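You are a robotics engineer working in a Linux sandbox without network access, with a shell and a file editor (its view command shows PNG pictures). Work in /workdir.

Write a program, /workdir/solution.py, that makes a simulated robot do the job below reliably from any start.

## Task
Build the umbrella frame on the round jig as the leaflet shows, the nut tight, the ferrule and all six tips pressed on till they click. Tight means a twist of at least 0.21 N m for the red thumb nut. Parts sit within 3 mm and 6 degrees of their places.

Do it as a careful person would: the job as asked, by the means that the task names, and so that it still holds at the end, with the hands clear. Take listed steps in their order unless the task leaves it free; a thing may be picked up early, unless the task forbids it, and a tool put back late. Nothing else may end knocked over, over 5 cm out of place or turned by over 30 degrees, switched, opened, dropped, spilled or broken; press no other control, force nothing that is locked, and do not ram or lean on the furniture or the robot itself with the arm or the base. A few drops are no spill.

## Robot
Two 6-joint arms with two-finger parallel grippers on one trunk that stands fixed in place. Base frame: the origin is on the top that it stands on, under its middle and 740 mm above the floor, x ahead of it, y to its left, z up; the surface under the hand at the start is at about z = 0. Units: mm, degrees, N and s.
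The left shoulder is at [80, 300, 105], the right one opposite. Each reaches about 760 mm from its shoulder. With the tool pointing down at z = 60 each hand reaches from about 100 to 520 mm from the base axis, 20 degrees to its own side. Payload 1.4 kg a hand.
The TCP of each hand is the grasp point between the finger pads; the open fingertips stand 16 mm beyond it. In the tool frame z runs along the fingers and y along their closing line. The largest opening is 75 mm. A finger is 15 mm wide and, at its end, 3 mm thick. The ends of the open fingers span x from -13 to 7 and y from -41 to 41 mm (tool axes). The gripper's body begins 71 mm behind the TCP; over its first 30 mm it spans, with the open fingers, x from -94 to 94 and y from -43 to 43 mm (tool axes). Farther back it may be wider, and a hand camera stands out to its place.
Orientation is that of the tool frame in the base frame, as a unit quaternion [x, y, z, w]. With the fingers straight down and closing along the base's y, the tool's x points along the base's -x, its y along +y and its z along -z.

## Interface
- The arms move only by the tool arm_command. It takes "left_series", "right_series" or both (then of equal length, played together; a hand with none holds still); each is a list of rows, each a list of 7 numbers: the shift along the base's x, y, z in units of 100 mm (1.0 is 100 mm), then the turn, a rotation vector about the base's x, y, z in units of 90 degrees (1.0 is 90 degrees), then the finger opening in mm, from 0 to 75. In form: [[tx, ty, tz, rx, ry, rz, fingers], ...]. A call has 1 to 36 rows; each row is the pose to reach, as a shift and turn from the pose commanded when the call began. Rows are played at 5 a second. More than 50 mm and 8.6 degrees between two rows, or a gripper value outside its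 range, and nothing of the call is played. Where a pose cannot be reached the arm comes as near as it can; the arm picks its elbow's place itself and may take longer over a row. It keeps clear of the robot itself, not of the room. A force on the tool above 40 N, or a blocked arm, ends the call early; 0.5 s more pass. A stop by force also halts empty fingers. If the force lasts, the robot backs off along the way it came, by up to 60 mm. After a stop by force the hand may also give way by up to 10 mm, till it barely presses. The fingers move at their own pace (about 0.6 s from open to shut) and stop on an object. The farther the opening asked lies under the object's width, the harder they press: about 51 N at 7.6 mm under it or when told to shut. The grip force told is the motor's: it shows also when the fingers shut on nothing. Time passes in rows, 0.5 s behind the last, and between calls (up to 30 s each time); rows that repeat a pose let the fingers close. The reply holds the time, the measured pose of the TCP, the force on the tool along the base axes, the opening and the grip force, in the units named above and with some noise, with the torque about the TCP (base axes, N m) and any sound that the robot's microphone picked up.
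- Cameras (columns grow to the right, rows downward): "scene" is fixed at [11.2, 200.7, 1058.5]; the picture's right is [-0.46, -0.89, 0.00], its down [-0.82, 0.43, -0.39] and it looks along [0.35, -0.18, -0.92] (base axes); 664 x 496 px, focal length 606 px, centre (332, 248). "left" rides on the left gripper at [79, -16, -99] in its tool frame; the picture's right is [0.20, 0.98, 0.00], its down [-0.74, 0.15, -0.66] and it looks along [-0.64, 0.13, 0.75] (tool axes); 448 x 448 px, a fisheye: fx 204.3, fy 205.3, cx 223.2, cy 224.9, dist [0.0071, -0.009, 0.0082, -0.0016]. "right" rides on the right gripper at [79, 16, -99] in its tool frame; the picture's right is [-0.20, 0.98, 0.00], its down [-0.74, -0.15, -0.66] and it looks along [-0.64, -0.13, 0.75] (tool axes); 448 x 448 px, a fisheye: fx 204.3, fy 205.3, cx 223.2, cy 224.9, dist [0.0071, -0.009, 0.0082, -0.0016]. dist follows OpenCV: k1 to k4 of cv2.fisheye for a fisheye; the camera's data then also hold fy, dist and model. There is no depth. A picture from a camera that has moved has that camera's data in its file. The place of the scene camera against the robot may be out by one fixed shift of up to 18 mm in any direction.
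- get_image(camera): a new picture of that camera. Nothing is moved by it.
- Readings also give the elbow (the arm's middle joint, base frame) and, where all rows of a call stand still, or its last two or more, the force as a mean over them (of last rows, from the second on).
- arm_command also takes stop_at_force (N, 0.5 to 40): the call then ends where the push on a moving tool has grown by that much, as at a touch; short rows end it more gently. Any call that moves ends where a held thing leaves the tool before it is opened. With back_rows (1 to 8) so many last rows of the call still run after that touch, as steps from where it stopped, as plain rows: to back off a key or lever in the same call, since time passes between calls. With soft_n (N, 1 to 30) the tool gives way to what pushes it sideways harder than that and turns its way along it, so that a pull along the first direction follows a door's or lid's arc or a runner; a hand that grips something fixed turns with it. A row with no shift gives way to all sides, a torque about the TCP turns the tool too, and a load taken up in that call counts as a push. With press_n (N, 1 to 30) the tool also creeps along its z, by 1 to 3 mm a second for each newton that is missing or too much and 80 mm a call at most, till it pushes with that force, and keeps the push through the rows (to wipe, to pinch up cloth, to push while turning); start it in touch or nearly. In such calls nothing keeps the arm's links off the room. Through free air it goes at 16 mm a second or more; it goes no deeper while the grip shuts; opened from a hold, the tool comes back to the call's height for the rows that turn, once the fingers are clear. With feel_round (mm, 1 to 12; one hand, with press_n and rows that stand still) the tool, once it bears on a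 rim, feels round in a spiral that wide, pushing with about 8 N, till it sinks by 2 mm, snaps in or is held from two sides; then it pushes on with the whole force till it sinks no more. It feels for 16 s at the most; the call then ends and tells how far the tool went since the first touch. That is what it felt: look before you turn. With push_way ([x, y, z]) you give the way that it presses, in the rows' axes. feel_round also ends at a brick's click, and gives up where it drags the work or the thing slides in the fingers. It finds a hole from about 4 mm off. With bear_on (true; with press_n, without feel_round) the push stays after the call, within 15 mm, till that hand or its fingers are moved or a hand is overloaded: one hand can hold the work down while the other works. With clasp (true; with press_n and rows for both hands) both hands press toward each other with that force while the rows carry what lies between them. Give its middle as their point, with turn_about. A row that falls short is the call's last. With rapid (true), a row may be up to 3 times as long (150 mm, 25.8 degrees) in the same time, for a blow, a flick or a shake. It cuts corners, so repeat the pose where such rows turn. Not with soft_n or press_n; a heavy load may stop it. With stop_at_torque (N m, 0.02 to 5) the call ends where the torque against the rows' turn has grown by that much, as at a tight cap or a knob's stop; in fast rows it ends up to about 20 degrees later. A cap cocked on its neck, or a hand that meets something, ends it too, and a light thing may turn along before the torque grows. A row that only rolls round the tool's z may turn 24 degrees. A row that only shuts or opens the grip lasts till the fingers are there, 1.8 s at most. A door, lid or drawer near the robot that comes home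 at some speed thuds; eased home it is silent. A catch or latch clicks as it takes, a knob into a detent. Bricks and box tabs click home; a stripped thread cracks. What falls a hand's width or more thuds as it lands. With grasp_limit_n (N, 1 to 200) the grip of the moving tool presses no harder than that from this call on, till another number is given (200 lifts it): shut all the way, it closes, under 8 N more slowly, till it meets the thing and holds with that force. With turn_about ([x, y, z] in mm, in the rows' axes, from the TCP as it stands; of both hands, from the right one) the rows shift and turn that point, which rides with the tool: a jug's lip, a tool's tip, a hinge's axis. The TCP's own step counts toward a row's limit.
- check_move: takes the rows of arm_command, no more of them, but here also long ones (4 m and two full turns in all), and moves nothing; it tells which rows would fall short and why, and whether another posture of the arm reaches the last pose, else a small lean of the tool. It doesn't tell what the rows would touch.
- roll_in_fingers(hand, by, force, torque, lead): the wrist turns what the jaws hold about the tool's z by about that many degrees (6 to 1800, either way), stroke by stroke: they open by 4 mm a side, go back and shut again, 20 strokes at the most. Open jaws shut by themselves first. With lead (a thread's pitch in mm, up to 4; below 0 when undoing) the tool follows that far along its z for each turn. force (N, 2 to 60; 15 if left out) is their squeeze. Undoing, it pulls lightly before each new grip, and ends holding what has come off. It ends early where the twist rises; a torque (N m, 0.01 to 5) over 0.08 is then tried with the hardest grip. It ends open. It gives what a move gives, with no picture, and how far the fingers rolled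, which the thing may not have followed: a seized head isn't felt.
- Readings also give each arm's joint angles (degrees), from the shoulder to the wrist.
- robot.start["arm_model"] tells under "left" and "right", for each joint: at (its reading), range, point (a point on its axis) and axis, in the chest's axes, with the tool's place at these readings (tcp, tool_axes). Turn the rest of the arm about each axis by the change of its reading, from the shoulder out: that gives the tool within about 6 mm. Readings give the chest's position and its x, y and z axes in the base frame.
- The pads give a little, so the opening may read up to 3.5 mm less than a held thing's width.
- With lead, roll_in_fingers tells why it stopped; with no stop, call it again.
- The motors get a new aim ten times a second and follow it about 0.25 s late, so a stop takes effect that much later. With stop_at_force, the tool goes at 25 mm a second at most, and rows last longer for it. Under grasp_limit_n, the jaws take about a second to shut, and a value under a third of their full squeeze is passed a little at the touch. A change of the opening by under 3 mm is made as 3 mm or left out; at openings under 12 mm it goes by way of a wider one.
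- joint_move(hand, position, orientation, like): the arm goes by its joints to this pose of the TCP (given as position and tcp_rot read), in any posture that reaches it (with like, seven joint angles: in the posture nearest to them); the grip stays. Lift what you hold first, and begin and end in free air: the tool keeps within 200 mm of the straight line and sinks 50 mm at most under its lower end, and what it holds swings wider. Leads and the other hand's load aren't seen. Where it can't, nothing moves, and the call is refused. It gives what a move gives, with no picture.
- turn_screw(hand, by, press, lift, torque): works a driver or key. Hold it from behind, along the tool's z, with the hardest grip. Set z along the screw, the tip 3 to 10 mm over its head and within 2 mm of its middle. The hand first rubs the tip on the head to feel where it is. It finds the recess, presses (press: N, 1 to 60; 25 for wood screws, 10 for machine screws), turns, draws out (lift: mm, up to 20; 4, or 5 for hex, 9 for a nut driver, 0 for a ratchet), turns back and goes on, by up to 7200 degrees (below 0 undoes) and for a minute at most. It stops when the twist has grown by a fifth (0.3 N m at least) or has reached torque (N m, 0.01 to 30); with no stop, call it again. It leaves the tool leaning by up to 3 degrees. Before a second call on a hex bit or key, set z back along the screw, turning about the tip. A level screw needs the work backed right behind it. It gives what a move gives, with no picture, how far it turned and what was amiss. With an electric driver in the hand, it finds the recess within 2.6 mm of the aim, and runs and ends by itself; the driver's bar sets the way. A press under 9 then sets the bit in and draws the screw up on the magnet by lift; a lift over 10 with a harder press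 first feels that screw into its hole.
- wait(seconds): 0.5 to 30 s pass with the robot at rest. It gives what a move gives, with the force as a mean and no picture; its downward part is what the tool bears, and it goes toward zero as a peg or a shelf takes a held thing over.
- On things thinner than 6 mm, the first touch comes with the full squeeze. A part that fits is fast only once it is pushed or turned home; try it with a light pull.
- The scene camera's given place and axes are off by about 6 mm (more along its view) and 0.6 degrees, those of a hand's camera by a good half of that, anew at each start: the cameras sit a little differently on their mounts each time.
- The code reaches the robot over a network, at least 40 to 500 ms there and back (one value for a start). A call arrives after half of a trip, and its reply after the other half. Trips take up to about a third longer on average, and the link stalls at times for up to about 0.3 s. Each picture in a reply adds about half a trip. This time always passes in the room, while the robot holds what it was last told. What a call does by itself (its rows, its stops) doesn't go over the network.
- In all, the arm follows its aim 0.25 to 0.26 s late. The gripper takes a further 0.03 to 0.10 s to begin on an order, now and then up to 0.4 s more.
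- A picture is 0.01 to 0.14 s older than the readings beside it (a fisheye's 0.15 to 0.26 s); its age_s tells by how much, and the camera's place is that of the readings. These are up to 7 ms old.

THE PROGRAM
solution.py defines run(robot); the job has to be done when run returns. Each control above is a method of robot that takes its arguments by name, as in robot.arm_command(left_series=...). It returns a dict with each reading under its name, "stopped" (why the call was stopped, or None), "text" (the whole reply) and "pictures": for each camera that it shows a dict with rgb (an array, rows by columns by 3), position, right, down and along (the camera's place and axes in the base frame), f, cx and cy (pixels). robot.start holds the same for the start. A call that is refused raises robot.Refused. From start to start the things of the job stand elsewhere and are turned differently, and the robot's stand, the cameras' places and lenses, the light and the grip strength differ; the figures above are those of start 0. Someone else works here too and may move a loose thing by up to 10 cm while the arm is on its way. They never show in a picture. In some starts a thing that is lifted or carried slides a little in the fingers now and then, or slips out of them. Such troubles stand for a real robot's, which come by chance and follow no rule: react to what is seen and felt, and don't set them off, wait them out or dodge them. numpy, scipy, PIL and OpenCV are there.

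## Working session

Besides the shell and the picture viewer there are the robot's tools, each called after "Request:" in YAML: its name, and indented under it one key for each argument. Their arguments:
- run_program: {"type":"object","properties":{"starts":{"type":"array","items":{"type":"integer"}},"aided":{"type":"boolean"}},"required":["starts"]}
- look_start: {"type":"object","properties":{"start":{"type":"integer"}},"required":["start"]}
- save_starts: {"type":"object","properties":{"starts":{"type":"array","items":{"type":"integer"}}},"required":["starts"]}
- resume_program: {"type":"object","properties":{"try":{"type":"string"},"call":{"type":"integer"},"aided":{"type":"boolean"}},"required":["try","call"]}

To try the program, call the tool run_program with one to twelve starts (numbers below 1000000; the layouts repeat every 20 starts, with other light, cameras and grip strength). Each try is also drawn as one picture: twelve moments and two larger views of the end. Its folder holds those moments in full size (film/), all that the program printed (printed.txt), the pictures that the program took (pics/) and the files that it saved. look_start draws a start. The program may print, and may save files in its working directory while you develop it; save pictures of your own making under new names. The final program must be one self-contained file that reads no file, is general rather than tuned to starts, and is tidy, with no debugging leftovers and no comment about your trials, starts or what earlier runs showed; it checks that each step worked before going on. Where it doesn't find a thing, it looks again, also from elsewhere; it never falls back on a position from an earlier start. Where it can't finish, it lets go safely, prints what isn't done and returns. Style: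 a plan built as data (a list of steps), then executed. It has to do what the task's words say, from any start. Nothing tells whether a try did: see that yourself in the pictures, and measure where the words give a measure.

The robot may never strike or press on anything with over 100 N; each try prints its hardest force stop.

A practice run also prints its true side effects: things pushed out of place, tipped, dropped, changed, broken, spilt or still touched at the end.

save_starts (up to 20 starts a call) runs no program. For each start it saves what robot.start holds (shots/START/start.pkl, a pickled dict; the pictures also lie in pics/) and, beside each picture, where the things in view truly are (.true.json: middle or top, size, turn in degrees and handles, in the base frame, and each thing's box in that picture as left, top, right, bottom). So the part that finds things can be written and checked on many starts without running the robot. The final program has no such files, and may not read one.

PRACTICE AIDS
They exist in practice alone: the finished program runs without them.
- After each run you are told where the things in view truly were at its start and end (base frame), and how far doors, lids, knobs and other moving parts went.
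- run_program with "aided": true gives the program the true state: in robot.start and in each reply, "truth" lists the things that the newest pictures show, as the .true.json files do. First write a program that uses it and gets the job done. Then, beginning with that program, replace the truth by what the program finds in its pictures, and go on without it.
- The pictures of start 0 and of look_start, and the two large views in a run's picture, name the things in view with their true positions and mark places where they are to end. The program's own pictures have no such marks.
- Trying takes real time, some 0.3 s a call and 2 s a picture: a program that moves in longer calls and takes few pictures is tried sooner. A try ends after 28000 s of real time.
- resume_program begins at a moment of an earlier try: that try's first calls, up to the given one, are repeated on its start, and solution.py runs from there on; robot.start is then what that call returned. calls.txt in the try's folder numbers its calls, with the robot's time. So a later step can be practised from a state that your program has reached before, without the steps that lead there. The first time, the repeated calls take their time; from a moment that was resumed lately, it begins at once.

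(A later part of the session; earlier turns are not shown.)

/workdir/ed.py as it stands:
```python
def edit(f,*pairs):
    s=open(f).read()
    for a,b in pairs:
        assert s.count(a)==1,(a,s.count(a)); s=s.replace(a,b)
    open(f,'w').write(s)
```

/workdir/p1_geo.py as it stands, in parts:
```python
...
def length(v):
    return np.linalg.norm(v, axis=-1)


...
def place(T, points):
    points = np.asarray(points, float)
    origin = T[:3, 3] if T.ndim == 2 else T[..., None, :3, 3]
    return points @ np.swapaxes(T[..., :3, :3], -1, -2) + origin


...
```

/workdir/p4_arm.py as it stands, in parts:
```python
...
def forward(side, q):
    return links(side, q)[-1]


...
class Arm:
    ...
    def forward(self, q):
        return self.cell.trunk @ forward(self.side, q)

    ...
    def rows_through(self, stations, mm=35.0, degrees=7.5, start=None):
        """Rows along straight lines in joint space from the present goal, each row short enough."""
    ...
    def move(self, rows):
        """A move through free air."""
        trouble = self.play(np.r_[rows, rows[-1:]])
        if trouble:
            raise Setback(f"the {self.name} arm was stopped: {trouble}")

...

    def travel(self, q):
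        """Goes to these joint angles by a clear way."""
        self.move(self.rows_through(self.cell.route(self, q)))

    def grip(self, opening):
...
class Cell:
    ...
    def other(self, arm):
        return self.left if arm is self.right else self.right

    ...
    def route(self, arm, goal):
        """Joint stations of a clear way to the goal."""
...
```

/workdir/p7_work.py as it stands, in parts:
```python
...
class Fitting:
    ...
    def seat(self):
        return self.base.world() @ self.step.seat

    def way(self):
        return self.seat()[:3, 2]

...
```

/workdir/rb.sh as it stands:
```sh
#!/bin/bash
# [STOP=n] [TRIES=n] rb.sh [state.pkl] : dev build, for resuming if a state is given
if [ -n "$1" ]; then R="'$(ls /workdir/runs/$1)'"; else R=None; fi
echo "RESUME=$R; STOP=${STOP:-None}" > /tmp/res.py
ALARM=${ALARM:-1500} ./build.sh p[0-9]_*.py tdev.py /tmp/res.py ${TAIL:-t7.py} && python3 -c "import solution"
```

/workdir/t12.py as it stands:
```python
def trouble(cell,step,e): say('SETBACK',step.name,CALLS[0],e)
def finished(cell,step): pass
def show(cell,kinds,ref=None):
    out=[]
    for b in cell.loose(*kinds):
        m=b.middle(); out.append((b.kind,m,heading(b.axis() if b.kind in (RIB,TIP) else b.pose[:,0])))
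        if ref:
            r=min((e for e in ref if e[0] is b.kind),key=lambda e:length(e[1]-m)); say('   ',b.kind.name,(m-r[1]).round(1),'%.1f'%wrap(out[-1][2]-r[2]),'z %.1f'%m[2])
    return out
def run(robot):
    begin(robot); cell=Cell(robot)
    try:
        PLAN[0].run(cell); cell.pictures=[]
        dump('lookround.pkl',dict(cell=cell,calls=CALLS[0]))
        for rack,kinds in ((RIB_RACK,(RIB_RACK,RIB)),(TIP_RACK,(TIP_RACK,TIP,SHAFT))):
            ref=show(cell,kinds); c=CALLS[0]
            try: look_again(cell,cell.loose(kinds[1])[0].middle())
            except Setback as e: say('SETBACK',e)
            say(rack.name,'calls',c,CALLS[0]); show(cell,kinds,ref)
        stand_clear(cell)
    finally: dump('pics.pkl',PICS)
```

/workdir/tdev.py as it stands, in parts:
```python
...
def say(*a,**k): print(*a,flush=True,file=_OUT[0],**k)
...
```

```bash
cd /workdir && cat p7_work.py | sed -n 1,400p
```

```text
from p6_plan import *


# ---------------------------------------------------------------- taking and setting down

IN_HAND = (1.0, 0.3, 1.5, 0.5, 2.0, 0.5)
PLAY = {SHAFT: (0.2, 0.2, 0.2, 0.3, 0.3, 1.5), CROWN: (0.2, 0.2, 0.3, 0.3, 0.3, 1.5), RIB: (0.6, 0.4, 0.4, 0.8, 0.6, 1.2)}


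def feel_for_top(arm, T, height):
    """Touches the top that should lie `height` below the fingers at pose T. Returns how much higher it is."""
    for depth in height + np.array([3, 5, 7]):
        arm.glide(shift(z=-depth) @ T, mm=3)
        if (arm.hand.pose - arm.aim())[2, 3] > 1.5:
            break
    return (arm.hand.pose - T)[2, 3] + height


def loosen(cell, arm):
    """Stands the held shaft straight in its holder, in which it jams if it leans, and lifts it a little
    to see that the rack stays down."""
    berth, (rack,) = arm.carry.berth, cell.loose(TIP_RACK)
    leaning, berth.pose = berth.pose, pose(place(berth.pose, 9 * Z)) @ spin(Z, heading(berth.pose[:, 0])) @ shift(z=-9)
    straight = berth.pose @ inverse(leaning) @ arm.aim()
    say('  lean %.1f'%angle_between(leaning[:3,2],Z))
    arm.retreat = [pose(berth.way + 8 * Z) @ straight]
    arm.glide(straight, shift(z=40) @ straight, mm=2)
    picture, matches = arm.picture(), []
    for foot, tilt in (berth.pose, 0), *((arm.load.world(), tilt) for tilt in (0, 3, 6)):
        guess = Body(rack.shape, pose(foot[:3, 3] - 10 * Z) @ spin(Z, heading(rack.pose[:, 0])) @ spin(Y, tilt))
        sight = Sight(picture, guess, [*picture.robot, arm.load])
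        fit([sight], {guess: (2.5, 2.5, 2.5, 2, 2, 2)}, (8, 5, 3, 2))
        say('  rack',CALLS[0],'%.0f'%foot[2,3],tilt,len(sight.points),'%.2f'%sight.match,motion(inverse(guess.expected)@guess.pose).round(1))
        matches.append(sight.match if len(sight.points) > 15 else 0)
    if max(matches[1:]) > max(matches[0] + 0.15, 0.45):
        arm.glide(straight, mm=2)
        let_go(cell, arm, berth.pose, None)
        raise Setback("the rack comes along with the shaft")


def take(cell, carry):
    arm, part, kind, source = carry.arm, carry.part, carry.part.kind, carry.source
    park(cell.other(arm))
    way, hold = pose(source.way), carry.take_turn @ carry.hold
    arm.opening, cell.focus = source.width + SPARE_OPENING, part.middle()
    arm.travel(arm.backward(way @ part.pose @ hold))
    before = part.pose #dev
    if not find_on_top(part, arm.picture(), cell.bodies):
        raise Setback(f"the {kind.name} is not where it was seen")
    say('take',kind.name,arm.name,CALLS[0],'match 1',motion(inverse(before)@part.pose).round(1))
    arm.retreat = [shift(z=8) @ way @ part.pose @ hold]
    arm.settle(shift(z=9) @ part.pose @ hold, Z, 1.2)
    if kind.rails:
        part.pose = shift(z=feel_for_top(arm, part.pose @ hold, kind.rails + SPARE_HEIGHT)) @ part.pose
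    for lift in (0.7, 1.5, 2.3, 3.1) if kind.rails else [0]:
        if kind.rails:
            arm.settle(shift(z=4 + lift) @ part.pose @ hold, Z, 1.0)
        arm.glide(shift(z=lift) @ part.pose @ hold, mm=3)
        say('  low %.1f'%(arm.hand.pose - part.pose @ hold)[2, 3])
        if kind.rails and (arm.hand.pose - part.pose @ hold)[2, 3] < 0.2 - SPARE_HEIGHT:
            continue
        miss = place(inverse(arm.hand.pose) @ part.pose, kind.holds[0]) - place(inverse(carry.hold), kind.holds[0])
        arm.grip(0)
        say('  miss',miss.round(1),'width',arm.width,'F',arm.reading('ft_force'))
        if arm.holds(kind) and arm.width < source.width + (5 if source.rough else 2):
            break
        arm.grip(source.width + SPARE_OPENING)
    else:
        raise Setback(f"the grip on the {kind.name} failed")
    cell.bodies.remove(part)
    arm.load, part.parent = part, arm.hand
    arm.carry = carry._replace(berth=Berth(kind, part.pose, None, source.way), put_turn=carry.take_turn)
    part.pose = part.expected = pose(miss * [1, 0, 1]) @ inverse(carry.hold)
    if kind is SHAFT:
        loosen(cell, arm)
    arm.withdraw()


def let_go(cell, arm, T, base):
    """Leaves the held part at pose T in the base's frame."""
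    part = arm.load
    arm.load, part.parent, part.pose, part.expected = None, base, T, T
    arm.grip(max(part.kind.width, arm.width) + SPARE_OPENING)
    cell.bodies.append(part)


SLIDES = [shift(z=np.arange(0, 23, 2)), combine(shift([-6, -3, 3, 6]), shift(z=np.arange(-6, 16, 3))),
          combine(shift(z=[0, 4, 8]), spin(Y, [-30, -20, -12, -6, 6, 12, 20, 30])),
          combine(shift([-6, -3, 3, 6]), shift(z=[0, 4]), spin(Y, [-10, -5, 5, 10]))]
NEARBY = shift(*np.transpose(list(itertools.product((0, -7, 7), repeat=3))))
SWINGS = shift(-15.5) @ spin(Z, np.arange(-4.5, 4.6, 1.5)) @ shift(15.5)


def pivot_in_hand(arm):
    """Hangs the held part, as last known, from a frame between the pads whose z is the way that it would slide."""
    up = arm.hand.pose[2]
    pads = shift(z=10) @ spin(Y, np.degrees(np.arctan2(-up[0], -up[2])))
    arm.load.parent, arm.load.pose = Frame(pads, arm.hand), inverse(pads) @ arm.load.expected
    return arm.load.parent


def sights_of(cell, pictures, bodies, load=None):
    others = [*cell.bodies, load] if load else cell.bodies
    return [Sight(picture, body, [*picture.robot, *others]) for body in bodies for picture in pictures]


def fits_from(starts, frame, sights, free):
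    """Fits anew from each of these poses of one frame. Yields with the frames as fitted, and then puts them back."""
    before = {other: other.pose for other in free}
    for start in starts:
        frame.pose = start
        fit(sights, free, (4, 3, 2), 0.5)
        yield
        for other in free:
            other.pose = before[other]


def swing_of(rib):
    """How far the rib's end is from the middle line of its fork."""
    return place(inverse(rib.expected) @ rib.pose, 133 * X)[1]


def fit_swing(rib, sights, free):
    """A rib may lie aside in its fork: of the fits from several swings, it keeps the one that finds the most edges."""
    tries = [(sum(len(sight.points) * (sight.match - 0.4) for sight in sights) - 1.5 * abs(swing_of(rib)),
              [frame.pose for frame in free]) for _ in fits_from(rib.expected @ SWINGS, rib, sights, free)]
    for frame, T in zip(free, max(tries, key=lambda entry: entry[0])[1]):
        frame.pose = T
    fit(sights, free, (2, 1.5), 0.5)


def find_in_hand(cell, arm, pictures, cameras):
    """Tells whether the held part has slid in the fingers, and notes where it is now."""
    part, pivot, tries = arm.load, pivot_in_hand(arm), []
    sights = sights_of(cell, pictures, [part], part)
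    for slides in SLIDES:
        for _ in fits_from(pivot.expected @ slides, pivot, sights, {pivot: IN_HAND, **cameras}):
            moved = length(motion(inverse(pivot.expected) @ pivot.pose) * [2, 1, 1, 0.5, 0.5, 0.5])
            tries.append((joint_match(sights) - 0.004 * moved, moved, pivot.pose @ part.pose))
        match, moved, T = max(tries, key=lambda entry: entry[0])
        if match > 0.8:
            break
    slid = moved > 2 and match > max(tries[0][0] + 0.05, 0.5)
    if slid:
        say('  SLID',motion(shift(z=-10)@T@inverse(part.expected)@shift(z=10)).round(1),'%.2f %.2f'%(tries[0][0],match))
        part.parent, part.pose, part.expected = arm.hand, T, T
    return slid


def register(sights, frame):
    """Fits one frame; where that matches poorly, from places around its expected one, too.
    Returns False if the picture shows enough to tell that it does not match at all."""
    fit(sights, {frame: pose_spread(2.5, 0.5)}, (7, 4, 2))
    if edge_count(sights) < 30:
        return True
    tries = [(joint_match(sights) + 0.08, frame.pose)]
    for start in frame.expected @ NEARBY:
        if tries[-1][0] < 0.78:
            frame.pose = start
            fit(sights, {frame: pose_spread(5, 1)}, (10, 7, 4, 2))
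            tries.append((joint_match(sights), frame.pose))
    match, frame.pose = max(tries, key=lambda entry: entry[0])
    if len(tries) > 1: say('  register',CALLS[0],len(tries),'%.2f -> %.2f'%(tries[0][0]-0.08,match),motion(inverse(frame.expected)@frame.pose).round(1)) #dev
    return match > 0.6


def split_work(base):
    """The rib, if any, among the parts from `base` down to the jig, and the steady ones that bear it."""
    work = base.chain()
    ribs = [body for body in work[:-1] if body.kind is RIB]
    return (ribs[0], work[work.index(ribs[0]) + 1:]) if ribs else (None, work)


def find_work(cell, pictures, base, load=None):
    """Measures where the jig and the parts up to `base` are in the pictures' view of the room."""
    rib, steady = split_work(base)
    for body in base.chain()[:-1]:
        body.pose = body.expected
    register(sights_of(cell, pictures, steady, load), cell.jig)
    if rib:
        sights = sights_of(cell, pictures, [rib], load)
        fit_swing(rib, sights, {rib: PLAY[RIB]})
        if edge_count(sights) < 25 or joint_match(sights) < 0.55:
            rib.pose = rib.expected


def find_witness(cell, pictures, base, load):
    """Measures from where the second picture was taken. Returns how uncertain that still is, if it matches."""
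    camera, steady = pictures[1].parent, split_work(base)[1]
    if not register(sights_of(cell, pictures[1:], [load, *steady], load), camera):
        return {}
    known = fit(sights_of(cell, pictures, steady, load), {cell.jig: pose_spread(2, 0.4), camera: pose_spread(3, 0.7)}, (4, 2))
    return {camera: known[camera] + np.diag(pose_spread(0.3, 0.05) ** 2)}


def locate(cell, arm, part, spread):
    """Measures a part on the shaft by one hand's camera. Returns how well it matches."""
    pictures = [arm.picture()]
    find_work(cell, pictures, part)
    sights = sights_of(cell, pictures, part.chain())
    fit(sights, {part: spread, part.parent: PLAY[SHAFT], cell.jig: pose_spread(2, 0.4)}, (6, 4, 2, 1.5), 0.5)
    return sights[0].match


def watch(cell, arm, base=None, witness=None):
    """Measures the held part and the work that it goes on, by the hand's own camera and by the witness's."""
    part, work = arm.load, base.chain() if base else []
    pictures = [eye.picture() for eye in (arm, witness) if eye]
    if base:
        find_work(cell, pictures[:1], base, part)
    cameras = find_witness(cell, pictures, base, part) if witness else {}
    if find_in_hand(cell, arm, pictures[:1 + len(cameras)], cameras) and witness:
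        cameras = find_witness(cell, pictures, base, part)
    del pictures[1 + len(cameras):]
    free = {pivot_in_hand(arm): IN_HAND, **{camera: pose_spread(3, 0.7) for camera in cameras},
            **{body: PLAY[body.kind] if body.parent else pose_spread(2, 0.4) for body in work}}
    of_part, of_base, of_rest = (sights_of(cell, pictures, bodies, part) for bodies in ([part], work[:1], work[1:]))
    if cameras and base is split_work(base)[0]:
        fit_swing(base, of_part + of_base + of_rest, free)
    else:
        fit(of_part + of_base + of_rest, free, (4, 3, 2, 1.5), 0.5)
    part.hang(arm.hand)
    if cameras and joint_match([of_part[1], of_base[1]]) > 0.7:
        witness.bias = inverse(witness.forward(witness.joints())) @ witness.hand.pose
    for p in pictures: p.scene=[(b.shape,b.world()) for b in [part,*work]+[b for b in cell.bodies if b not in work]]; p.n=1+len(work) #dev
    if joint_match(of_part) < 0.45:
        raise Setback(f"the {part.kind.name} does not show in the hand")
    if edge_count(of_base) > 30 and max(sight.match for sight in of_base) < 0.35:
        raise Setback(f"what the {part.kind.name} goes on is out of its place")
    cell.matches = [sight.match for sight in of_part + of_base + of_rest] #dev


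def set_down(cell, carry):
    """Sets the held part on the table. One that was taken in a rough grip is looked for afterwards."""
    arm, berth, part = carry.arm, carry.berth, carry.part
    goal = berth.pose @ carry.put_turn
    arm.travel(arm.backward(pose(berth.way) @ goal @ inverse(part.pose)))
    try:
        if not carry.source.rough:
            watch(cell, arm)
    except Setback:
        if not arm.holds(part.kind):
            raise
        part.pose = part.expected
    arm.retreat = [pose(berth.way + 8 * Z) @ goal @ inverse(part.pose)]
    arm.settle(shift(z=9) @ goal @ inverse(part.pose), Z, 1.5)
    arm.glide(shift(z=-1) @ goal @ inverse(part.pose), mm=3)
    say('  set down',motion(inverse(goal)@part.world()).round(1),arm.reading('ft_force'))
    let_go(cell, arm, goal, None)
    arm.withdraw()
    if carry.source.rough:
        pictures = look(cell, part.middle(), 170)
        cell.bodies.remove(part)
        take_stock(cell, pictures, [part.middle()])


# ---------------------------------------------------------------- mounting

class Fitting:
    """A held part on its way into its seat. Distances count outward from the seat, along its z."""

    def __init__(self, cell, carry, base, step):
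        self.cell, self.arm, self.part, self.turn = cell, carry.arm, carry.arm.load, carry.put_turn
        self.base, self.step, self.witness = base, step, None

    def seat(self):
        return self.base.world() @ self.step.seat

    def way(self):
        return self.seat()[:3, 2]

    def tool(self, distance, aside=(0, 0)):
        return self.seat() @ shift(*aside, distance) @ self.turn @ inverse(self.part.pose)

    def offset(self):
        return motion(inverse(self.seat()) @ self.part.world() @ inverse(self.turn))

    def advance(self, mm, pace=2.0):
        aimed = (inverse(self.seat()) @ self.arm.aim() @ self.part.pose)[2, 3]
        self.arm.retreat = [pose((self.step.clear + 22 - aimed) * self.way()) @ self.arm.aim()]
        self.arm.glide(pose(-mm * self.way()) @ self.arm.aim(), mm=pace)

    def watch(self):
        watch(self.cell, self.arm, self.base, self.witness)
        say('  watch',CALLS[0],' '.join('%d'%(m*100) for m in self.cell.matches),(self.offset()-[0,0,self.step.mouth,0,0,0]).round(1),'inhand',motion(self.part.pose@inverse(self.part.expected))[[0,1,2,4]].round(1),true_note(self))

    def post_witness(self):
        """Brings the other hand's camera to where it best adds to what the hand's own camera will show."""
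        cell, arm, step = self.cell, self.arm, self.step
        other = cell.other(arm)
        far, near = (arm.backward(self.tool(distance)) for distance in (step.mouth, 0))
        pushing = near + arm.strain(near, self.seat()[:3, 3], -step.force * self.way()) * np.array([[0], [0.7], [1.4]])
        arm.claims = [far, *pushing]
        hand = Body(arm.hand.shape, self.tool(step.mouth + 4))
        part = Part(self.part.kind, hand.pose @ self.part.pose)

        def sight(eye, tool, body):
            blockers = [hand, part, Body(eye.hand.shape, tool), *cell.bodies, *(arm.limbs() if eye is other else ())]
            return Sight(eye.lens.copy(tool @ eye.mount, None), body, blockers)

        def doubt(tool):
            """What would stay unknown of both parts' places; a view counts less if it has little of the jig to go by."""
            spread = sum(np.trace(np.linalg.inv(known[body] + sight(other, tool, body).information())) for body in known)
            return spread * (1 + 2 * np.exp(-sight(other, tool, cell.jig).select({}) / 60))

        known = {body: sight(arm, hand.pose, body).information() + np.eye(3) for body in (part, self.base)}
        postures = (q for q in clear_ones(cell, other, side_views(other, place(self.seat(), step.mouth * Z)), 12)
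                    if all(length(q - bad) > 30 for bad in other.shunned))
        doubts = [(doubt(other.forward(q)), k, q) for k, q in enumerate(itertools.islice(postures, 80))]
        arm.claims = []
        if doubts:
            say('  witness',len(doubts),'%.2f -> %.2f'%(np.trace(np.linalg.inv(known[part]))**.5,min(doubts)[0]**.5),min(doubts)[1],min(doubts)[2].round(),((other.forward(min(doubts)[2])@other.mount)[:3,3]-place(self.seat(),step.mouth*Z)).round())
            other.travel(min(doubts)[2])
            self.witness = other

    def line_up(self, aside=(0, 0)):
        for _ in range(3):
            self.arm.settle(self.tool(self.step.mouth + 4, aside), self.way(), 1.5)
            self.watch()
            miss = length(self.offset()[:2] - aside)
            if miss < 2:
                break
        if miss > 0.7:
            self.arm.settle(self.tool(self.step.mouth + 4, aside), self.way(), 0.7)

    def come_near(self):
        arm, step = self.arm, self.step
        arm.travel(arm.backward(self.tool(step.clear + 22)))
        self.post_witness()
        arm.retreat = [arm.aim()]
        arm.approach(self.tool(step.clear + 14), self.way())
        say('  first tilt %.0f'%angle_between(arm.aim()[:3,2],-Z),arm.goal.round())
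        self.watch()
        if step.clear > step.mouth:
            arm.approach(self.tool(step.clear + 5), self.way())
            self.advance(step.clear - step.mouth - 8, 6)

    def entries(self, depth=4.0):
        """Leads the part into the mouth time after time, and yields whenever it has gone in that deep."""
        for aside in [(0, 0)] * 4 + [(1, 0), (-1, 0), (0, 1), (0, -1)]:
            self.line_up(aside)
            self.advance(self.offset()[2] - self.step.mouth + 8)
            say('  enter',(self.offset()-[0,0,self.step.mouth,0,0,0]).round(1),self.arm.reading('ft_force'),self.cell.sounds)
            self.watch()
            if self.offset()[2] < self.step.mouth - depth:
                yield
        raise Setback(f"the {self.part.kind.name} does not go on")


def slide_home(fitting):
    """Slides the part down to its seat; one that sticks on the way is drawn out and lined up anew."""
    for _ in fitting.entries():
        for within in 1.5, 3:
            fitting.advance(fitting.offset()[2] + 1.5, 4)
            say('  home',fitting.offset().round(1),fitting.arm.reading('ft_force'),fitting.cell.sounds)
            if fitting.offset()[2] < within:
                return 0
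            if fitting.offset()[2] > 7:
                break


def set_on_thread(fitting):
    next(fitting.entries())
    for _ in range(4):
        before = fitting.offset()[2]
        fitting.advance(4)
        say('  nut',fitting.offset().round(1),fitting.arm.reading('ft_force'),fitting.cell.sounds)
        if before - fitting.offset()[2] < 1.5:
            break
    fitting.watch()
    return fitting.offset()[2]


def set_on(fitting):
    next(fitting.entries())
    fitting.advance(fitting.offset()[2])
    return 2.5


def push(arm, point, way, usual):
    """Pushes along the way, harder and harder, till the part snaps home. Past the usual force the hand rocks,
    to free a part that jams. It gives up where the part is held back from the first, or by nothing at all."""
    start, sounds = arm.aim(), arm.cell.sounds
    across = np.linalg.svd([way])[2][1:]
    sounds.clear()

    def gone():
        return (arm.hand.pose - start)[:3, 3] @ way

    def unstrained():
        return arm.backward(pose(np.clip(gone(), 0, 16) * way) @ start)

    for force in np.arange(4, arm.strength(arm.goal, point, way) + 3, 2):
        rocking = 3 * np.r_[across, -across] if force > usual else []
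        q = unstrained()
        rows = arm.rows_through([q + arm.strain(q, point, force * way + aside) for aside in [*rocking, 0]], 15, 2)
        stop = arm.play(np.r_[rows, rows[-1:]])
        d=(arm.hand.pose-start)[:3,3]; F=np.array(arm.reading('ft_force')) #dev
        say(' ',force,CALLS[0],'%.1f %.1f %.1f'%(d@way,length(d-d@way*way),length(turn_vector(inverse(start)@arm.hand.pose))),(arm.goal-arm.joints()).round(0),'F %.1f %.1f'%(-F@way,length(F-F@way*way)),sounds,stop or '')
        if "snap" in sounds or stop or gone() > 4 + force or (force > 7 and gone() < -0.7):
```

```bash
cd /workdir && sed -n 400,749p p7_work.py; grep -h "would meet" runs/05[0-9]_*/printed.txt | cut -c1-400 | head
```

```text
        if "snap" in sounds or stop or gone() > 4 + force or (force > 7 and gone() < -0.7):
            break
    arm.play(arm.rows_through([arm.backward(pose(-2 * way) @ arm.forward(unstrained()))], 20, 4))
    return "snap" in sounds


def press_on(fitting):
    for _ in fitting.entries(1.8):
        if push(fitting.arm, place(fitting.part.world(), fitting.part.kind.holds[0]), -fitting.way(), fitting.step.force + 2):
            return 0


class Press(collections.namedtuple("Press", "name part force")):
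    """Grips a part that has been set on, from above, and pushes it down till it clicks."""

    def run(self, cell):
        part = cell.placed[self.part]
        berth = Berth(part.kind, part.world(), part.kind.turns, 30 * Z, self.force)
        holds = np.array([shift(z=16) @ pinch(tilt, 7) for tilt in range(-12, 43, 3)])
        arm, tool = best_tool(cell, berth, holds, [body for body in cell.bodies if body is not part])
        say('press',self.part,arm.name,arm.backward(tool).round(),arm.strength(arm.backward(tool),berth.pose[:3,3],-Z))
        park(cell.other(arm))
        arm.opening, hold = part.kind.width + SPARE_OPENING, inverse(part.world()) @ tool
        arm.travel(arm.backward(pose(berth.way) @ tool))
        match = locate(cell, arm, part, (0.3, 0.3, 1.5, 1, 1, 0.01))
        say('  seen',match,motion(inverse(tool)@part.world()@hold).round(1))
        if match < 0.45:
            raise Setback(f"the {self.part} does not show in its place")
        arm.retreat = [arm.aim()]
        arm.settle(shift(z=5) @ part.world() @ hold, Z, 0.8)
        arm.glide(part.world() @ hold, mm=2)
        arm.grip(0)
        if not (arm.holds(part.kind) and push(arm, place(part.world(), 16 * Z), -Z, self.force)):
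            raise Setback(f"the {self.part} did not click")
        cell.done.add(self.name)
        part.pose = part.expected = part.expected @ shift(z=-2.5)
        arm.grip(part.kind.width + SPARE_OPENING)
        arm.withdraw()


def mounted_ribs(cell):
    return [part for part in cell.placed.values() if part.parent and part.kind is RIB]


def swings(cell, pictures):
    """How far aside each rib lies, of those that the pictures show; one that has its tip on is judged by that."""
    found = {}
    for rib in mounted_ribs(cell):
        find_work(cell, pictures, rib)
        of_rib = sights_of(cell, pictures, [rib])
        of_tip = sights_of(cell, pictures, [body for body in cell.bodies if body.parent is rib])
        fit_swing(rib, of_rib + of_tip, {rib: PLAY[RIB]})
        if edge_count(of_tip or of_rib) > 25 and joint_match(of_rib + of_tip) > 0.6:
            found[rib] = swing_of(rib)
        rib.pose = rib.expected
    say('  swings',CALLS[0],[round(float(found[r]),1) if r in found else None for r in mounted_ribs(cell)])
    return found


class Straighten(collections.namedtuple("Straighten", "name within")):
    """Brings ribs that lie aside back to the middle of their forks, by pinching them there."""

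    def run(self, cell):
        found = {}
        for turn in (None, -50, 50) * 12:
            unknown = [rib for rib in mounted_ribs(cell) if rib not in found]
            if unknown:
                spot = place(unknown[0].world(), (80 if found else 0) * X)
                found.update(swings(cell, look(cell, spot, 220, elevation=80, turn=turn)))
                continue
            rib = max(found, key=lambda rib: abs(found[rib]))
            if abs(found.pop(rib)) < self.within:
                return
            self.pinch(cell, rib)
        raise Setback("the ribs do not stay in the middle of their forks")

    @staticmethod
    def pinch(cell, rib):
        berth = Berth(RIB, rib.world(), np.eye(4)[None], 25 * Z)
        holds = combine(shift([104, 64, 48]), spin(Z, [0, 180]), np.array([pinch(tilt, 4) for tilt in range(-42, 73, 6)]))
        arm, tool = best_tool(cell, berth, holds, [body for body in cell.bodies if body is not rib])
        park(cell.other(arm))
        arm.opening, hold = RIB.width + SPARE_OPENING + 4, inverse(rib.world()) @ tool
        arm.travel(arm.backward(pose(berth.way) @ tool))
        arm.retreat = [arm.aim()]
        arm.approach(shift(z=18) @ tool, Z)
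        find_work(cell, [arm.picture()], rib.parent)
        arm.settle(rib.world() @ hold, Z, 0.7)
        arm.grip(RIB.width - 2)
        arm.grip(RIB.width + SPARE_OPENING)
        arm.withdraw()


def longest_stroke(cell, arm, hold, poses, bodies):
    """The longest clear turn of the hand round the nut at these poses, clockwise from above: its first and last heading."""
    yaws, costs = np.arange(0, -360, -5.0), np.zeros(72)
    for T in poses:
        berth = Berth(NUT, T, None, 6 * Z)
        q, cost = berth.postures(arm, T @ spin(Z, yaws) @ hold)
        costs[np.isinf(cost) | (arm.slack(q).min(0) < 8)] = np.inf
        if np.isfinite(costs).any():
            costs[np.isfinite(costs)] += berth.crowding(cell, arm, q[:, np.isfinite(costs)], bodies)
    runs = [list(run) for clear, run in itertools.groupby(range(144), lambda i: costs[i % 72] < 1.5) if clear]
    run = max(runs, key=len, default=[0])
    return -5.0 * run[0], -5.0 * run[-1]


def nut_height(cell, arm, nut):
    """Measures how high the nut is on the shaft."""
    if locate(cell, arm, nut, (0.2, 0.2, 2, 0.3, 0.3, 0.01)) < 0.45:
        raise Setback("the nut does not show on the shaft")
    nut.pose = nut.expected = shift(z=nut.pose[2, 3])
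    return nut.pose[2, 3]


def untwist(cell, arm, nut):
    """Tightening drags the frame round within its play in the jig; this turns it back gently by the nut."""
    arm.grip(0)
    for _ in range(5):
        twist = np.degrees(np.median([*swings(cell, [arm.picture()]).values()] or 0) / 148)
        if twist > -0.3:
            break
        rows = arm.rows_along([nut.world() @ spin(Z, -twist) @ inverse(nut.world()) @ arm.aim()], degrees=1)
        stop = arm.play(np.r_[rows, rows[-1:]], stop_at_torque=0.15)
        say('  untwist %.1f'%twist,arm.reading('moment'),stop)
        if stop or abs(arm.reading("moment")[2]) > 0.2:
            break
    arm.grip(NUT.width + SPARE_OPENING)


class Tighten(collections.namedtuple("Tighten", "name nut height torque")):
    """Turns the nut down, stroke by stroke, till it is at that height on the shaft and twice resists with that torque."""

    def run(self, cell):
        nut, options = cell.placed[self.nut], []
        bodies, low = [body for body in cell.bodies if body is not nut], nut.parent.world() @ shift(z=self.height)
        for arm, tilt in itertools.product(cell.arms, range(0, 49, 6)):
            hold = pose(NUT.holds[0]) @ pinch(tilt, 5.5)
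            first, last = longest_stroke(cell, arm, hold, [nut.world(), low], bodies)
            options.append((first - last - tilt / 2, arm, hold, first, last))
        _, arm, hold, first, last = max(options, key=lambda option: option[0])
        say('  strokes',arm.name,first,last,angle_between(hold[:3,2],-Z))
        if first - last < 30:
            raise Setback("there is no room to turn the nut")

        def tool(yaw):
            return nut.world() @ spin(Z, yaw) @ hold

        def arc(start, end, step):
            return arm.backward(tool(np.linspace(start, end, int(abs(end - start) / step) + 2)[1:]))

        park(cell.other(arm))
        arm.opening, stops = NUT.width + SPARE_OPENING, 0
        arm.travel(arm.backward(shift(z=40) @ tool(first)))
        nut_height(cell, arm, nut)
        arm.retreat = [shift(z=40) @ tool(first)]
        arm.settle(shift(z=12) @ tool(first), Z, 1.2)
        arm.glide(tool(first), mm=3)
        for _ in range(int(5000 / (first - last))):
            gap = nut_height(cell, arm, nut) - self.height
            arm.grip(0)
            if not arm.holds(NUT):
                raise Setback("the grip on the nut failed")
            stop = arm.play(arc(first, last, 3 if gap < 1 else 7)[:36], stop_at_torque=self.torque)
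            say('  stroke',CALLS[0],'gap %.2f'%gap,arm.reading('moment'),arm.reading('ft_force'),stop and stop[:18],cell.sounds)
            stops = stops + 1 if stop and "torque" in stop and gap < 1 else 0
            arm.grip(NUT.width + SPARE_OPENING)
            arm.retreat = [shift(z=40) @ arm.aim()]
            if stops == 2:
                cell.done.add(self.name)
                untwist(cell, arm, nut)
                return arm.withdraw()
            reached = heading((inverse(nut.world()) @ arm.aim() @ inverse(hold))[:, 0])
            arm.move(arc(first + 20 - (first + 20 - reached) % 360, first, 7.5))
            arm.retreat = [shift(z=40) @ arm.aim()]
        raise Setback("the nut does not get tight")


def shows_in_place(cell, part, arms):
    """Whether a mounted part shows in its seat, to the cameras of these arms or else from some other side."""
    views = itertools.chain(([arm.picture()] for arm in arms),
                            (look(cell, part.middle(), 190, elevation=55, turn=turn) for turn in (0, -60, 60)))
    for pictures in filter(None, views):
        find_work(cell, pictures, part)
        sights = sights_of(cell, pictures, [part])
        fit(sights, {part: (0.6, 0.6, 1.5, 1, 1, 1.5)}, (4, 3, 2), 0.5)
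        say('  after',CALLS[0],'%.2f'%sights[0].match,len(sights[0].points),motion(inverse(part.expected)@part.pose).round(1))
        part.pose = part.expected
        if joint_match(sights) > 0.55:
            return True
    return False


class Mount(collections.namedtuple("Mount", "name kind base seat mouth clear finish force", defaults=[0])):
    """Mounts a part at `seat` in the frame of an earlier one. It meets its counterpart at the distance
    `mouth` from the seat, and is free of it at the distance `clear`."""

    def berth(self, base):
        seat = base.world() @ self.seat
        return Berth(self.kind, seat, self.kind.turns, (self.clear + 22) * seat[:3, 2], self.force)

    def bring(self, cell):
        base = cell.placed[self.base]
        berth = self.berth(base)
        carry = plan_carry(cell, cell.loose(self.kind), berth, stages=self.kind is not SHAFT)
        if carry.berth is not berth:
            take(cell, carry)
            set_down(cell, carry)
            carry = plan_carry(cell, cell.loose(self.kind), berth, stages=False)
        if np.isinf(carry.cost):
            cell.focus = carry.part.middle()
            raise Setback(f"no grip serves for the {self.name}")
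        take(cell, carry)
        fitting, arm = Fitting(cell, carry, base, self), carry.arm
        try:
            fitting.come_near()
            gap = self.finish(fitting)
        except Setback:
            if arm.holds(self.kind) or self.force:
                raise
            gap = 0  # It has slipped out, and may have fallen into its seat.
        cell.placed[self.name], cell.focus = carry.part, arm.hand.pose[:3, 3] * [1, 1, 0]
        let_go(cell, arm, self.seat @ shift(z=gap), base)
        arm.withdraw()
        return arm

    def run(self, cell):
        cell.jig.pose = cell.jig.expected
        arms = [] if self.name in cell.placed else [self.bring(cell)]
        if not shows_in_place(cell, cell.placed[self.name], arms):
            cell.bodies.remove(cell.placed.pop(self.name))
            raise Setback(f"the {self.name} did not stay in its place")
        for arm in arms:
            park(cell.other(arm))


class MakeRoom(collections.namedtuple("MakeRoom", "name coming later")):
    """Moves the parts of the later steps away from where the coming ones would bar the hand from them."""

    def run(self, cell):
        bases = dict(cell.placed)
        for step in self.coming:
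            bases[step.name] = Part(step.kind, step.seat, bases[step.base])
        coming = [bases[step.name] for step in self.coming]
        for step in self.later:
            berth = step.berth(bases[step.base])
            for part in cell.loose(step.kind):
                if take_cost(cell, part, coming) >= max(take_cost(cell, part, []) + 1, 5):
                    later = [body for body in coming if body is not bases.get(step.name)]
                    carry = plan_carry(cell, [part], berth, direct=False, later=later)
                    if np.isfinite(carry.cost):
                        take(cell, carry)
                        set_down(cell, carry)


class Survey(collections.namedtuple("Survey", "name")):
    """Looks round, calibrates the arms on the jig and finds all the parts."""

    def run(self, cell):
        if not cell.jig:
            jig, samples = survey(cell)
            refine_calibration(cell, jig, samples)
            behind = jig.pose[:3, 3] + [200, 0, 80]
            overviews = [picture for picture in cell.pictures if picture.inside(picture.project(behind), 60)]
            cell.jig, cell.placed["jig"], jig.expected = jig, jig, jig.pose
            cell.bodies += [jig, find_leaflet(jig, overviews[::len(overviews) // 6 + 1])[1]]
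        take_stock(cell, cell.pictures)
        cell.unseen = []


RIBS = [Mount(f"rib {k + 1}", RIB, "crown", spin(Z, 60 * k) @ shift(15.5, 0, 11), 9, 9, slide_home) for k in range(6)]
TOP = [Mount("cover", COVER, "shaft", shift(z=99), 41, 41, slide_home),
       Mount("washer", WASHER, "shaft", shift(z=107), 33, 33, slide_home),
       Mount("nut", NUT, "shaft", shift(z=115), 25, 25, set_on_thread),
       Mount("ferrule", FERRULE, "shaft", shift(z=128), 12, 12, set_on)]
TIPS = [Mount(f"tip {k + 1}", TIP, f"rib {k + 1}", shift(120) @ spin(Y, 90), 13, 13, press_on, 10) for k in range(6)]
PLAN = [Survey("look round"),
        Mount("shaft", SHAFT, "jig", shift(z=15.2), 25, 25, slide_home),
        Mount("runner", RUNNER, "shaft", shift(z=31), 68, 109, slide_home),
        Mount("spacer", SPACER, "shaft", shift(z=63), 36, 77, slide_home),
        Mount("crown", CROWN, "shaft", shift(z=83), 16, 57, slide_home),
        MakeRoom("room for the ribs", RIBS + TIPS, TOP + TIPS[:1]),
        *RIBS,
        *TOP[:3],
        Tighten("nut tight", "nut", 115, 0.3),
        TOP[3],
        Press("ferrule home", "ferrule", 22),
        *TIPS,
        Straighten("ribs straight", 2.0)]
TRIES = 5


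def free_hands(cell):
    """Brings the hands back into free air, empty; a held part is set down where it came from."""
    for arm in cell.arms:
        if arm.load and not arm.holds(arm.load.kind):
            arm.load, cell.focus = None, arm.hand.pose[:3, 3] * [1, 1, 0]
        if not arm.load and not arm.opening:
            arm.grip(arm.width + SPARE_OPENING)
        arm.withdraw()
    for arm in cell.arms:
        if arm.load:
            park(cell.other(arm))
            set_down(cell, arm.carry)


def recover(cell):
    """After a setback: frees the hands, finds what has gone astray, and has the next try go another way."""
    for arm in cell.arms:
        arm.shunned.append(arm.goal)
    free_hands(cell)
    if cell.focus is not None:
        look_again(cell, cell.focus)


def attempt(cell, step):
    """Carries out a step, in several tries if need be. Returns whether it is done."""
    for again in [False] + [True] * (TRIES - 1):
        try:
            if again:
                recover(cell)
            if step.name not in cell.done:
                step.run(cell)
        except (Setback, ArithmeticError, LookupError, ValueError) as setback:
            print(f"{step.name}: {setback}")
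            trouble(cell,step,setback)
        else:
            for arm in cell.arms:
                arm.shunned = []
            finished(cell,step)
            return True
    return step.name in cell.done


def stand_clear(cell):
    for _ in range(TRIES):
        try:
            free_hands(cell)
            for arm in cell.arms:
                park(arm)
            return
        except Setback as setback:
            print(f"standing clear: {setback}")


def run(robot):
    cell = Cell(robot)
    left = list(itertools.dropwhile(lambda step: attempt(cell, step), PLAN))
    stand_clear(cell)
    print("Not done: " + ", ".join(step.name for step in left) if left else "The umbrella frame is built.")
crown: the right arm was stopped: row 6 (row 6: the arm would meet the robot's body; short by 4.0 mm and 0.0 degrees)
rib 3: the right arm was stopped: row 4 (row 4: the arm would meet the other arm; short by 10.0 mm and 0.0 degrees)
tip 4: the right arm was stopped: row 5 (row 5: the arm would meet the other arm; short by 5.0 mm and 1.0 degrees)
rib 3: the left arm was stopped: row 14 (row 14: the arm would meet the other arm; short by 7.0 mm and 1.0 degrees)
crown: the right arm was stopped: row 2 (row 2: the arm would meet the robot's body; short by 4.0 mm and 0.0 degrees)
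rib 3: the right arm was stopped: row 4 (row 4: the arm would meet the other arm; short by 4.0 mm and 0.0 degrees)
crown: the right arm was stopped: row 3 (row 3: the arm would meet the robot's body; short by 3.0 mm and 0.0 degrees)
tip 5: the right arm was stopped: row 4 (row 4: the arm would meet the robot's body; short by 5.0 mm and 0.0 degrees)
rib 3: the left arm was stopped: row 14 (row 14: the arm would meet the other arm; short by 4.0 mm and 1.0 degrees)
```

```bash
cd /workdir && cp p7_work.py old/p7_059.py && cp p5_see.py old/p5_059.py && python3 - <<'E'
from ed import edit
edit('p7_work.py',("""        if doubts:
            say('  witness',len(doubts),'%.2f -> %.2f'%(np.trace(np.linalg.inv(known[part]))**.5,min(doubts)[0]**.5),min(doubts)[1],min(doubts)[2].round(),((other.forward(min(doubts)[2])@other.mount)[:3,3]-place(self.seat(),step.mouth*Z)).round())
            other.travel(min(doubts)[2])
            self.witness = other
""","""        choices = []
        for _, _, q in sorted(doubts):
            choices += [q] if all(length(q - better) > 30 for better in choices) else []
        if choices:
            say('  witness',len(doubts),'%.2f -> %.2f'%(np.trace(np.linalg.inv(known[part]))**.5,min(doubts)[0]**.5),min(doubts)[1],min(doubts)[2].round(),((other.forward(min(doubts)[2])@other.mount)[:3,3]-place(self.seat(),step.mouth*Z)).round())
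            other.travel(*choices[:3])
            self.witness = other
"""))
edit('p4_arm.py',('''    def travel(self, q):
        """Goes to these joint angles by a clear way."""
        self.move(self.rows_through(self.cell.route(self, q)))
''','''    def travel(self, q, *spares):
        """Goes to these joint angles by a clear way, or to the spare ones if the robot finds itself in that way."""
        try:
            self.move(self.rows_through(self.cell.route(self, q)))
        except Setback as setback:
            if not spares or "would meet" not in str(setback):
                raise
            say('  SPARE POSTURE',setback)
            self.travel(*spares)
'''))
E
TAIL=t12.py ./rb.sh; grep -n "def place_rack" -B30 -A150 p5_see.py | sed -n 1,260p
```

```text
124-            break
125-    match, T = max(tries, key=lambda entry: entry[0])
126-    part.pose = T if match > 0.5 else known
127-    return match > 0.5
128-
129-
130-def best_views(pictures, point, blockers, count):
131-    quality = np.array([view_quality(picture, point[None], blockers)[0] for picture in pictures])
132-    return [pictures[i] for i in np.argsort(-quality)[:count] if quality[i] > 0.3 * quality.max()]
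133-
134-
135-def confirm(kind, T, pictures, blockers, either_way=True):
136-    """The part near pose T that suits the best views, and how well it does."""
137-    tries = [(0, Part(kind, T))]
138-    middle = tries[0][1].middle()
139-    views = best_views(pictures, middle, blockers, 3)
140-    for turn in (0, 180)[:2 if either_way and not tries[0][1].upright() else 1] if views else ():
141-        parts = [Part(kind, pose(middle) @ spin(Z, turn) @ pose(-middle) @ T) for _ in views]
142-        matches = [fit_on_top(part, view, blockers) for part, view in zip(parts, views)]
143-        tries.append((np.mean(sorted(matches)[-2:]), parts[int(np.argmax(matches * 0.9 ** np.arange(len(views))))]))
144-    return max(tries, key=lambda entry: entry[0])
145-
146-
147-def candidates(kind, pictures, blockers, low=(10, -540), high=(700, 540), floor=0.0, yaws=None, count=4):
148-    """Parts of that kind in the pictures, each with its match, the likeliest first."""
149-    found = [(score, *confirm(kind, T, pictures, blockers, yaws is None)) for score, T in
150-             itertools.islice(suspects(kind, kind.rest, pictures, low, high, floor, blockers, yaws), count)]
151-    return [entry[1:] for entry in sorted(found, key=lambda entry: -entry[0] * entry[1] ** 2)]
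152-
153-
154:def place_rack(rack, guesses, pictures, bodies):
155-    """A rack's long edges match wherever it lies along them, so each guess is moved along till most edges are found.
156-    The first guess stands unless another pose does clearly better."""
157-    blockers = [body for body in bodies if body is not rack]
158-    views, tries = best_views(pictures, rack.middle(), blockers, 3), []
159-    for guess, along in itertools.product(guesses, sorted(range(-108, 109, 9), key=abs)):
160-        start = Frame(guess @ shift(along))
161-        sights = [Sight(view, Body(rack.shape, np.eye(4), start), [*view.robot, *blockers]) for view in views]
162-        fit(sights, {start: (4, 4, 0.01, 0.01, 0.01, 2), **{sight.body: (1.5, 1.5, 0.7, 0.2, 0.2, 0.3) for sight in sights}},
163-            (6, 4, 2, 2))
164-        tries.append((sum(len(sight.points) * (sight.match - 0.4) for sight in sights), start.pose))
165-    place_rack.tries=tries #dev
166-    score, T = max(tries, key=lambda entry: entry[0])
167-    return T if score > max(1.08 * tries[0][0], 20) else tries[0][1]
168-
169-
170-LEANS = [np.eye(4), *(spin(Z, way) @ spin(X, 5) @ spin(Z, -way) for way in range(0, 360, 45))]
171-
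172-
173-def find_shaft(rack, pictures, blockers):
174-    """The shaft in its holder, in which it may lean. Each view may show it a little shifted."""
175-    upright = Part(SHAFT, rack.pose @ shift(z=10))
176-    views, tries = best_views(pictures, upright.middle(), blockers, 4), [(0.45, upright)]
177-    for offset, lean in itertools.product(AROUND[:9], LEANS) if views else ():
178-        shaft = Part(SHAFT, shift(*offset) @ upright.pose @ lean)
179-        sights = [Sight(view, Body(shaft.shape, np.eye(4), shaft), [*view.robot, *blockers]) for view in views]
180-        fit(sights, {shaft: (3, 3, 0.5, 2, 2, 3), **{sight.body: (2, 2, 0.7, 0, 0, 0) for sight in sights}}, (8, 5, 3, 2))
181-        tries.append((joint_match(sights) - 0.01 * angle_between(shaft.axis(), Z), shaft))
182-    return max(tries, key=lambda entry: entry[0])[1]
183-
184-
185-def find_leaflet(jig, pictures):
186-    tries, shape = [], leaflet_shape()
187-    for x, y in itertools.product((155, 175, 195), range(-140, 141, 35)):
188-        leaflet = Body(shape, shift(*jig.pose[:2, 3] + [x, y]))
189-        sights = [Sight(picture, leaflet, [picture.parent, jig]) for picture in pictures]
190-        fit(sights, {leaflet: (10, 25, 0.01, 0.01, 0.01, 2)}, (12, 7, 4))
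191-        tries.append((np.mean([sight.match for sight in sights]), leaflet))
192-    return max(tries, key=lambda entry: entry[0])
193-
194-
195-def find_jig(picture, shape, yaws):
196-    """The jig as one picture shows it, with the share of its edges that were found."""
197-    total, weights = chart([picture], "green", (100, -400), (600, 300), 4.0, 9, ())
198-    radius = length(grid((-136, -136), (137, 137), 4.0))
199-    score = cv2.filter2D((total / (weights + 1e-9) - 0.4) * (weights > 0), -1,
200-                         (radius < 118) * 1.0 - (radius > 118) * (radius < 135), borderType=cv2.BORDER_CONSTANT)
201-    centre = grid((100, -400), (600, 300), 4.0)[np.unravel_index(score.argmax(), score.shape)]
202-    tries = []
203-    for yaw in yaws:
204-        jig = Body(shape, pose(centre) @ spin(Z, yaw))
205-        sight = Sight(picture, jig, [picture.parent])
206-        fit([sight], {jig: pose_spread(12, 3)}, (15, 11, 8, 5, 3, 2))
207-        tries.append((sight.match, jig))
208-    return max(tries, key=lambda entry: entry[0])
209-
210-
211-def viewpoints(arm, target, distance, elevation=75.0, turn=None, lean=0.0):
212-    """Joint angles that show the target from about that distance and elevation, the best first.
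213-    `turn` is the camera's heading against the arm's, and `lean` tilts the hand sideways."""
214-    turns, tilts, above, scale = (a.ravel() for a in np.meshgrid(
215-        np.arange(-110, 111, 10.0), np.arange(-30, 61, 7.5), (8, 18, 28, 38), (0.8, 0.9, 1, 1.15, 1.3, 1.5)))
216-    tools = spin(Z, heading(target - arm.shoulder) + turns) @ spin(Y, -tilts) @ spin(X, lean) @ spin(Y, 180)
217-    rays = (tools @ arm.mount @ spin(X, above))[:, :3, 2]
218-    tools[:, :3, 3] = target - rays * (distance * scale)[:, None] - (tools @ arm.mount)[:, :3, 3]
219-    q = arm.backward(tools)
220-    cost = (((np.degrees(np.arcsin(-rays[:, 2])) - elevation) / 15) ** 2 + ((scale - 1) / 0.2) ** 2
221-            + ((above - 25) / 15) ** 2 + (length(q - arm.goal) / 120 if turn is None else ((turns - turn) / 15) ** 2))
222-    order = np.flatnonzero(arm.slack(q) > 5)
223-    return q[order[np.argsort(cost[order])]]
224-
225-
226-def side_views(arm, target):
227-    """Joint angles of any kind that show the target from aside, the nearest views first."""
228-    turns, tilts, leans, around, off, far = np.random.default_rng(0).uniform(
229-        (-120, -20, -45, 0, 0, 130), (120, 80, 45, 360, 1, 330), (24000, 6)).T
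230-    tools = spin(Z, heading(target - arm.shoulder) + turns) @ spin(Y, -tilts) @ spin(X, leans) @ spin(Y, 180)
231-    sight_lines = (arm.mount @ spin(Z, around) @ spin(X, 52 * np.sqrt(off)))[:, :3, 2:3]
232-    rays = (tools[:, :3, :3] @ sight_lines)[..., 0]
233-    tools[:, :3, 3] = target - rays * far[:, None] - (tools @ arm.mount)[:, :3, 3]
234-    q = arm.backward(tools)
235-    past_fingers = angle_between(sight_lines[..., 0], -arm.mount[:3, 3] * [1, 1, 0.3]) > 45
236-    order = np.flatnonzero((arm.slack(q) > 5) & (abs(rays[:, 2] + 0.65) < 0.27) & past_fingers)
237-    return q[order[np.argsort(far[order])]]
238-
239-
240-def clear_ones(cell, arm, postures, gap=18):
241-    for batch in np.array_split(postures, len(postures) // 60 + 1)[:50] if len(postures) else ():
242-        yield from batch[cell.clearance(arm, batch, arm.opening) > gap]
243-
244-
245-# ---------------------------------------------------------------- calibration
246-
247-MOUNT_SPREAD = pose_spread(0.4, 0.25)
248-
249-
250-def find_mount(arm, pictures):
251-    """Where the camera sits on the hand, from the outlines of the open fingers."""
252-    tries = []
253-    for start in [(0, 0, 0), (0, 5, 0), (0, -5, 0), (4, 0, 3), (-4, 0, -3)]:
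254-        mount, fingers = Frame(shift(*start) @ arm.mount), Body(finger_outlines(75), np.eye(4))
255-        sights = [Sight(picture.copy(np.eye(4), mount), fingers) for picture in pictures]
256-        fit(sights, {mount: pose_spread(4, 0.3)}, (10, 6, 3, 2))
257-        tries.append((np.mean([sight.match for sight in sights]), mount.pose))
258-    match, mount = max(tries, key=lambda entry: entry[0])
259-    if match < 0.6:
260-        raise Setback(f"the {arm.name} camera does not show the fingers")
261-    return mount
262-
263-
264-def calibrate(cell, jig, samples):
265-    """Fits the trunk's lean, the arms' errors and the jig's place to the samples,
266-    each a picture with the jig's pose in its camera's frame."""
267-    data = []
268-    for arm in cell.arms:
269-        own = [picture for picture in samples if picture.arm is arm]
270-        if own:
271-            q = np.array([picture.joints for picture in own])
272-            data.append((arm, q, error_terms(arm.side, q), inverse(np.array([samples[picture] for picture in own]))))
273-
274-    def unpack(x):
275-        return (jig.pose @ shift(x[0], x[1]) @ spin(Z, x[2]), trunk_pose(TRUNK_GUESS + x[3:5] * TRUNK_SPREAD),
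276-                [(ERROR_GUESS + y[6:] * ERROR_SPREAD, entry[0].seen_mount @ nudge(y[:6] * MOUNT_SPREAD))
277-                 for y, entry in zip(x[5:].reshape(len(data), -1), data)])
278-
279-    def residuals(x):
280-        jig_pose, trunk, arms = unpack(x)
281-        misses = [motion(inverse(jig_pose @ cameras) @ trunk @ forward(arm.side, q + terms @ errors) @ mount)
282-                  for (errors, mount), (arm, q, terms, cameras) in zip(arms, data)]
283-        return np.r_[(np.concatenate(misses) / pose_spread(0.5, 0.12)).ravel(), x[3:] * 0.7]
284-
285-    start = np.zeros(5 + len(data) * (6 + len(ERROR_GUESS)))
286-    rough = least_squares(residuals, start, max_nfev=10).x
287-    result = least_squares(residuals, rough, loss="soft_l1", f_scale=2, max_nfev=20)
288-    jig.pose, cell.trunk, arms = unpack(result.x)
289-    for (errors, mount), (arm, *_) in zip(arms, data):
290-        arm.goal = arm.goal + error_terms(arm.side, arm.goal) @ (errors - arm.errors)
291-        arm.errors, arm.mount = errors, mount
292-    for arm in cell.arms:
293-        arm.sense()
294-    for picture in cell.pictures:
295-        arm = picture.arm
296-        picture.pose, picture.parent.pose = arm.mount, arm.forward(arm.true_joints(picture.joints))
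297-        picture.tints = None
298-    return result
299-
300-
301-def rise(arm):
302-    """Lifts the hand straight off the things around it, tilting it as far as the arm needs."""
303-    start = arm.aim()
304-    for tilt in range(10, 50, 2):
```

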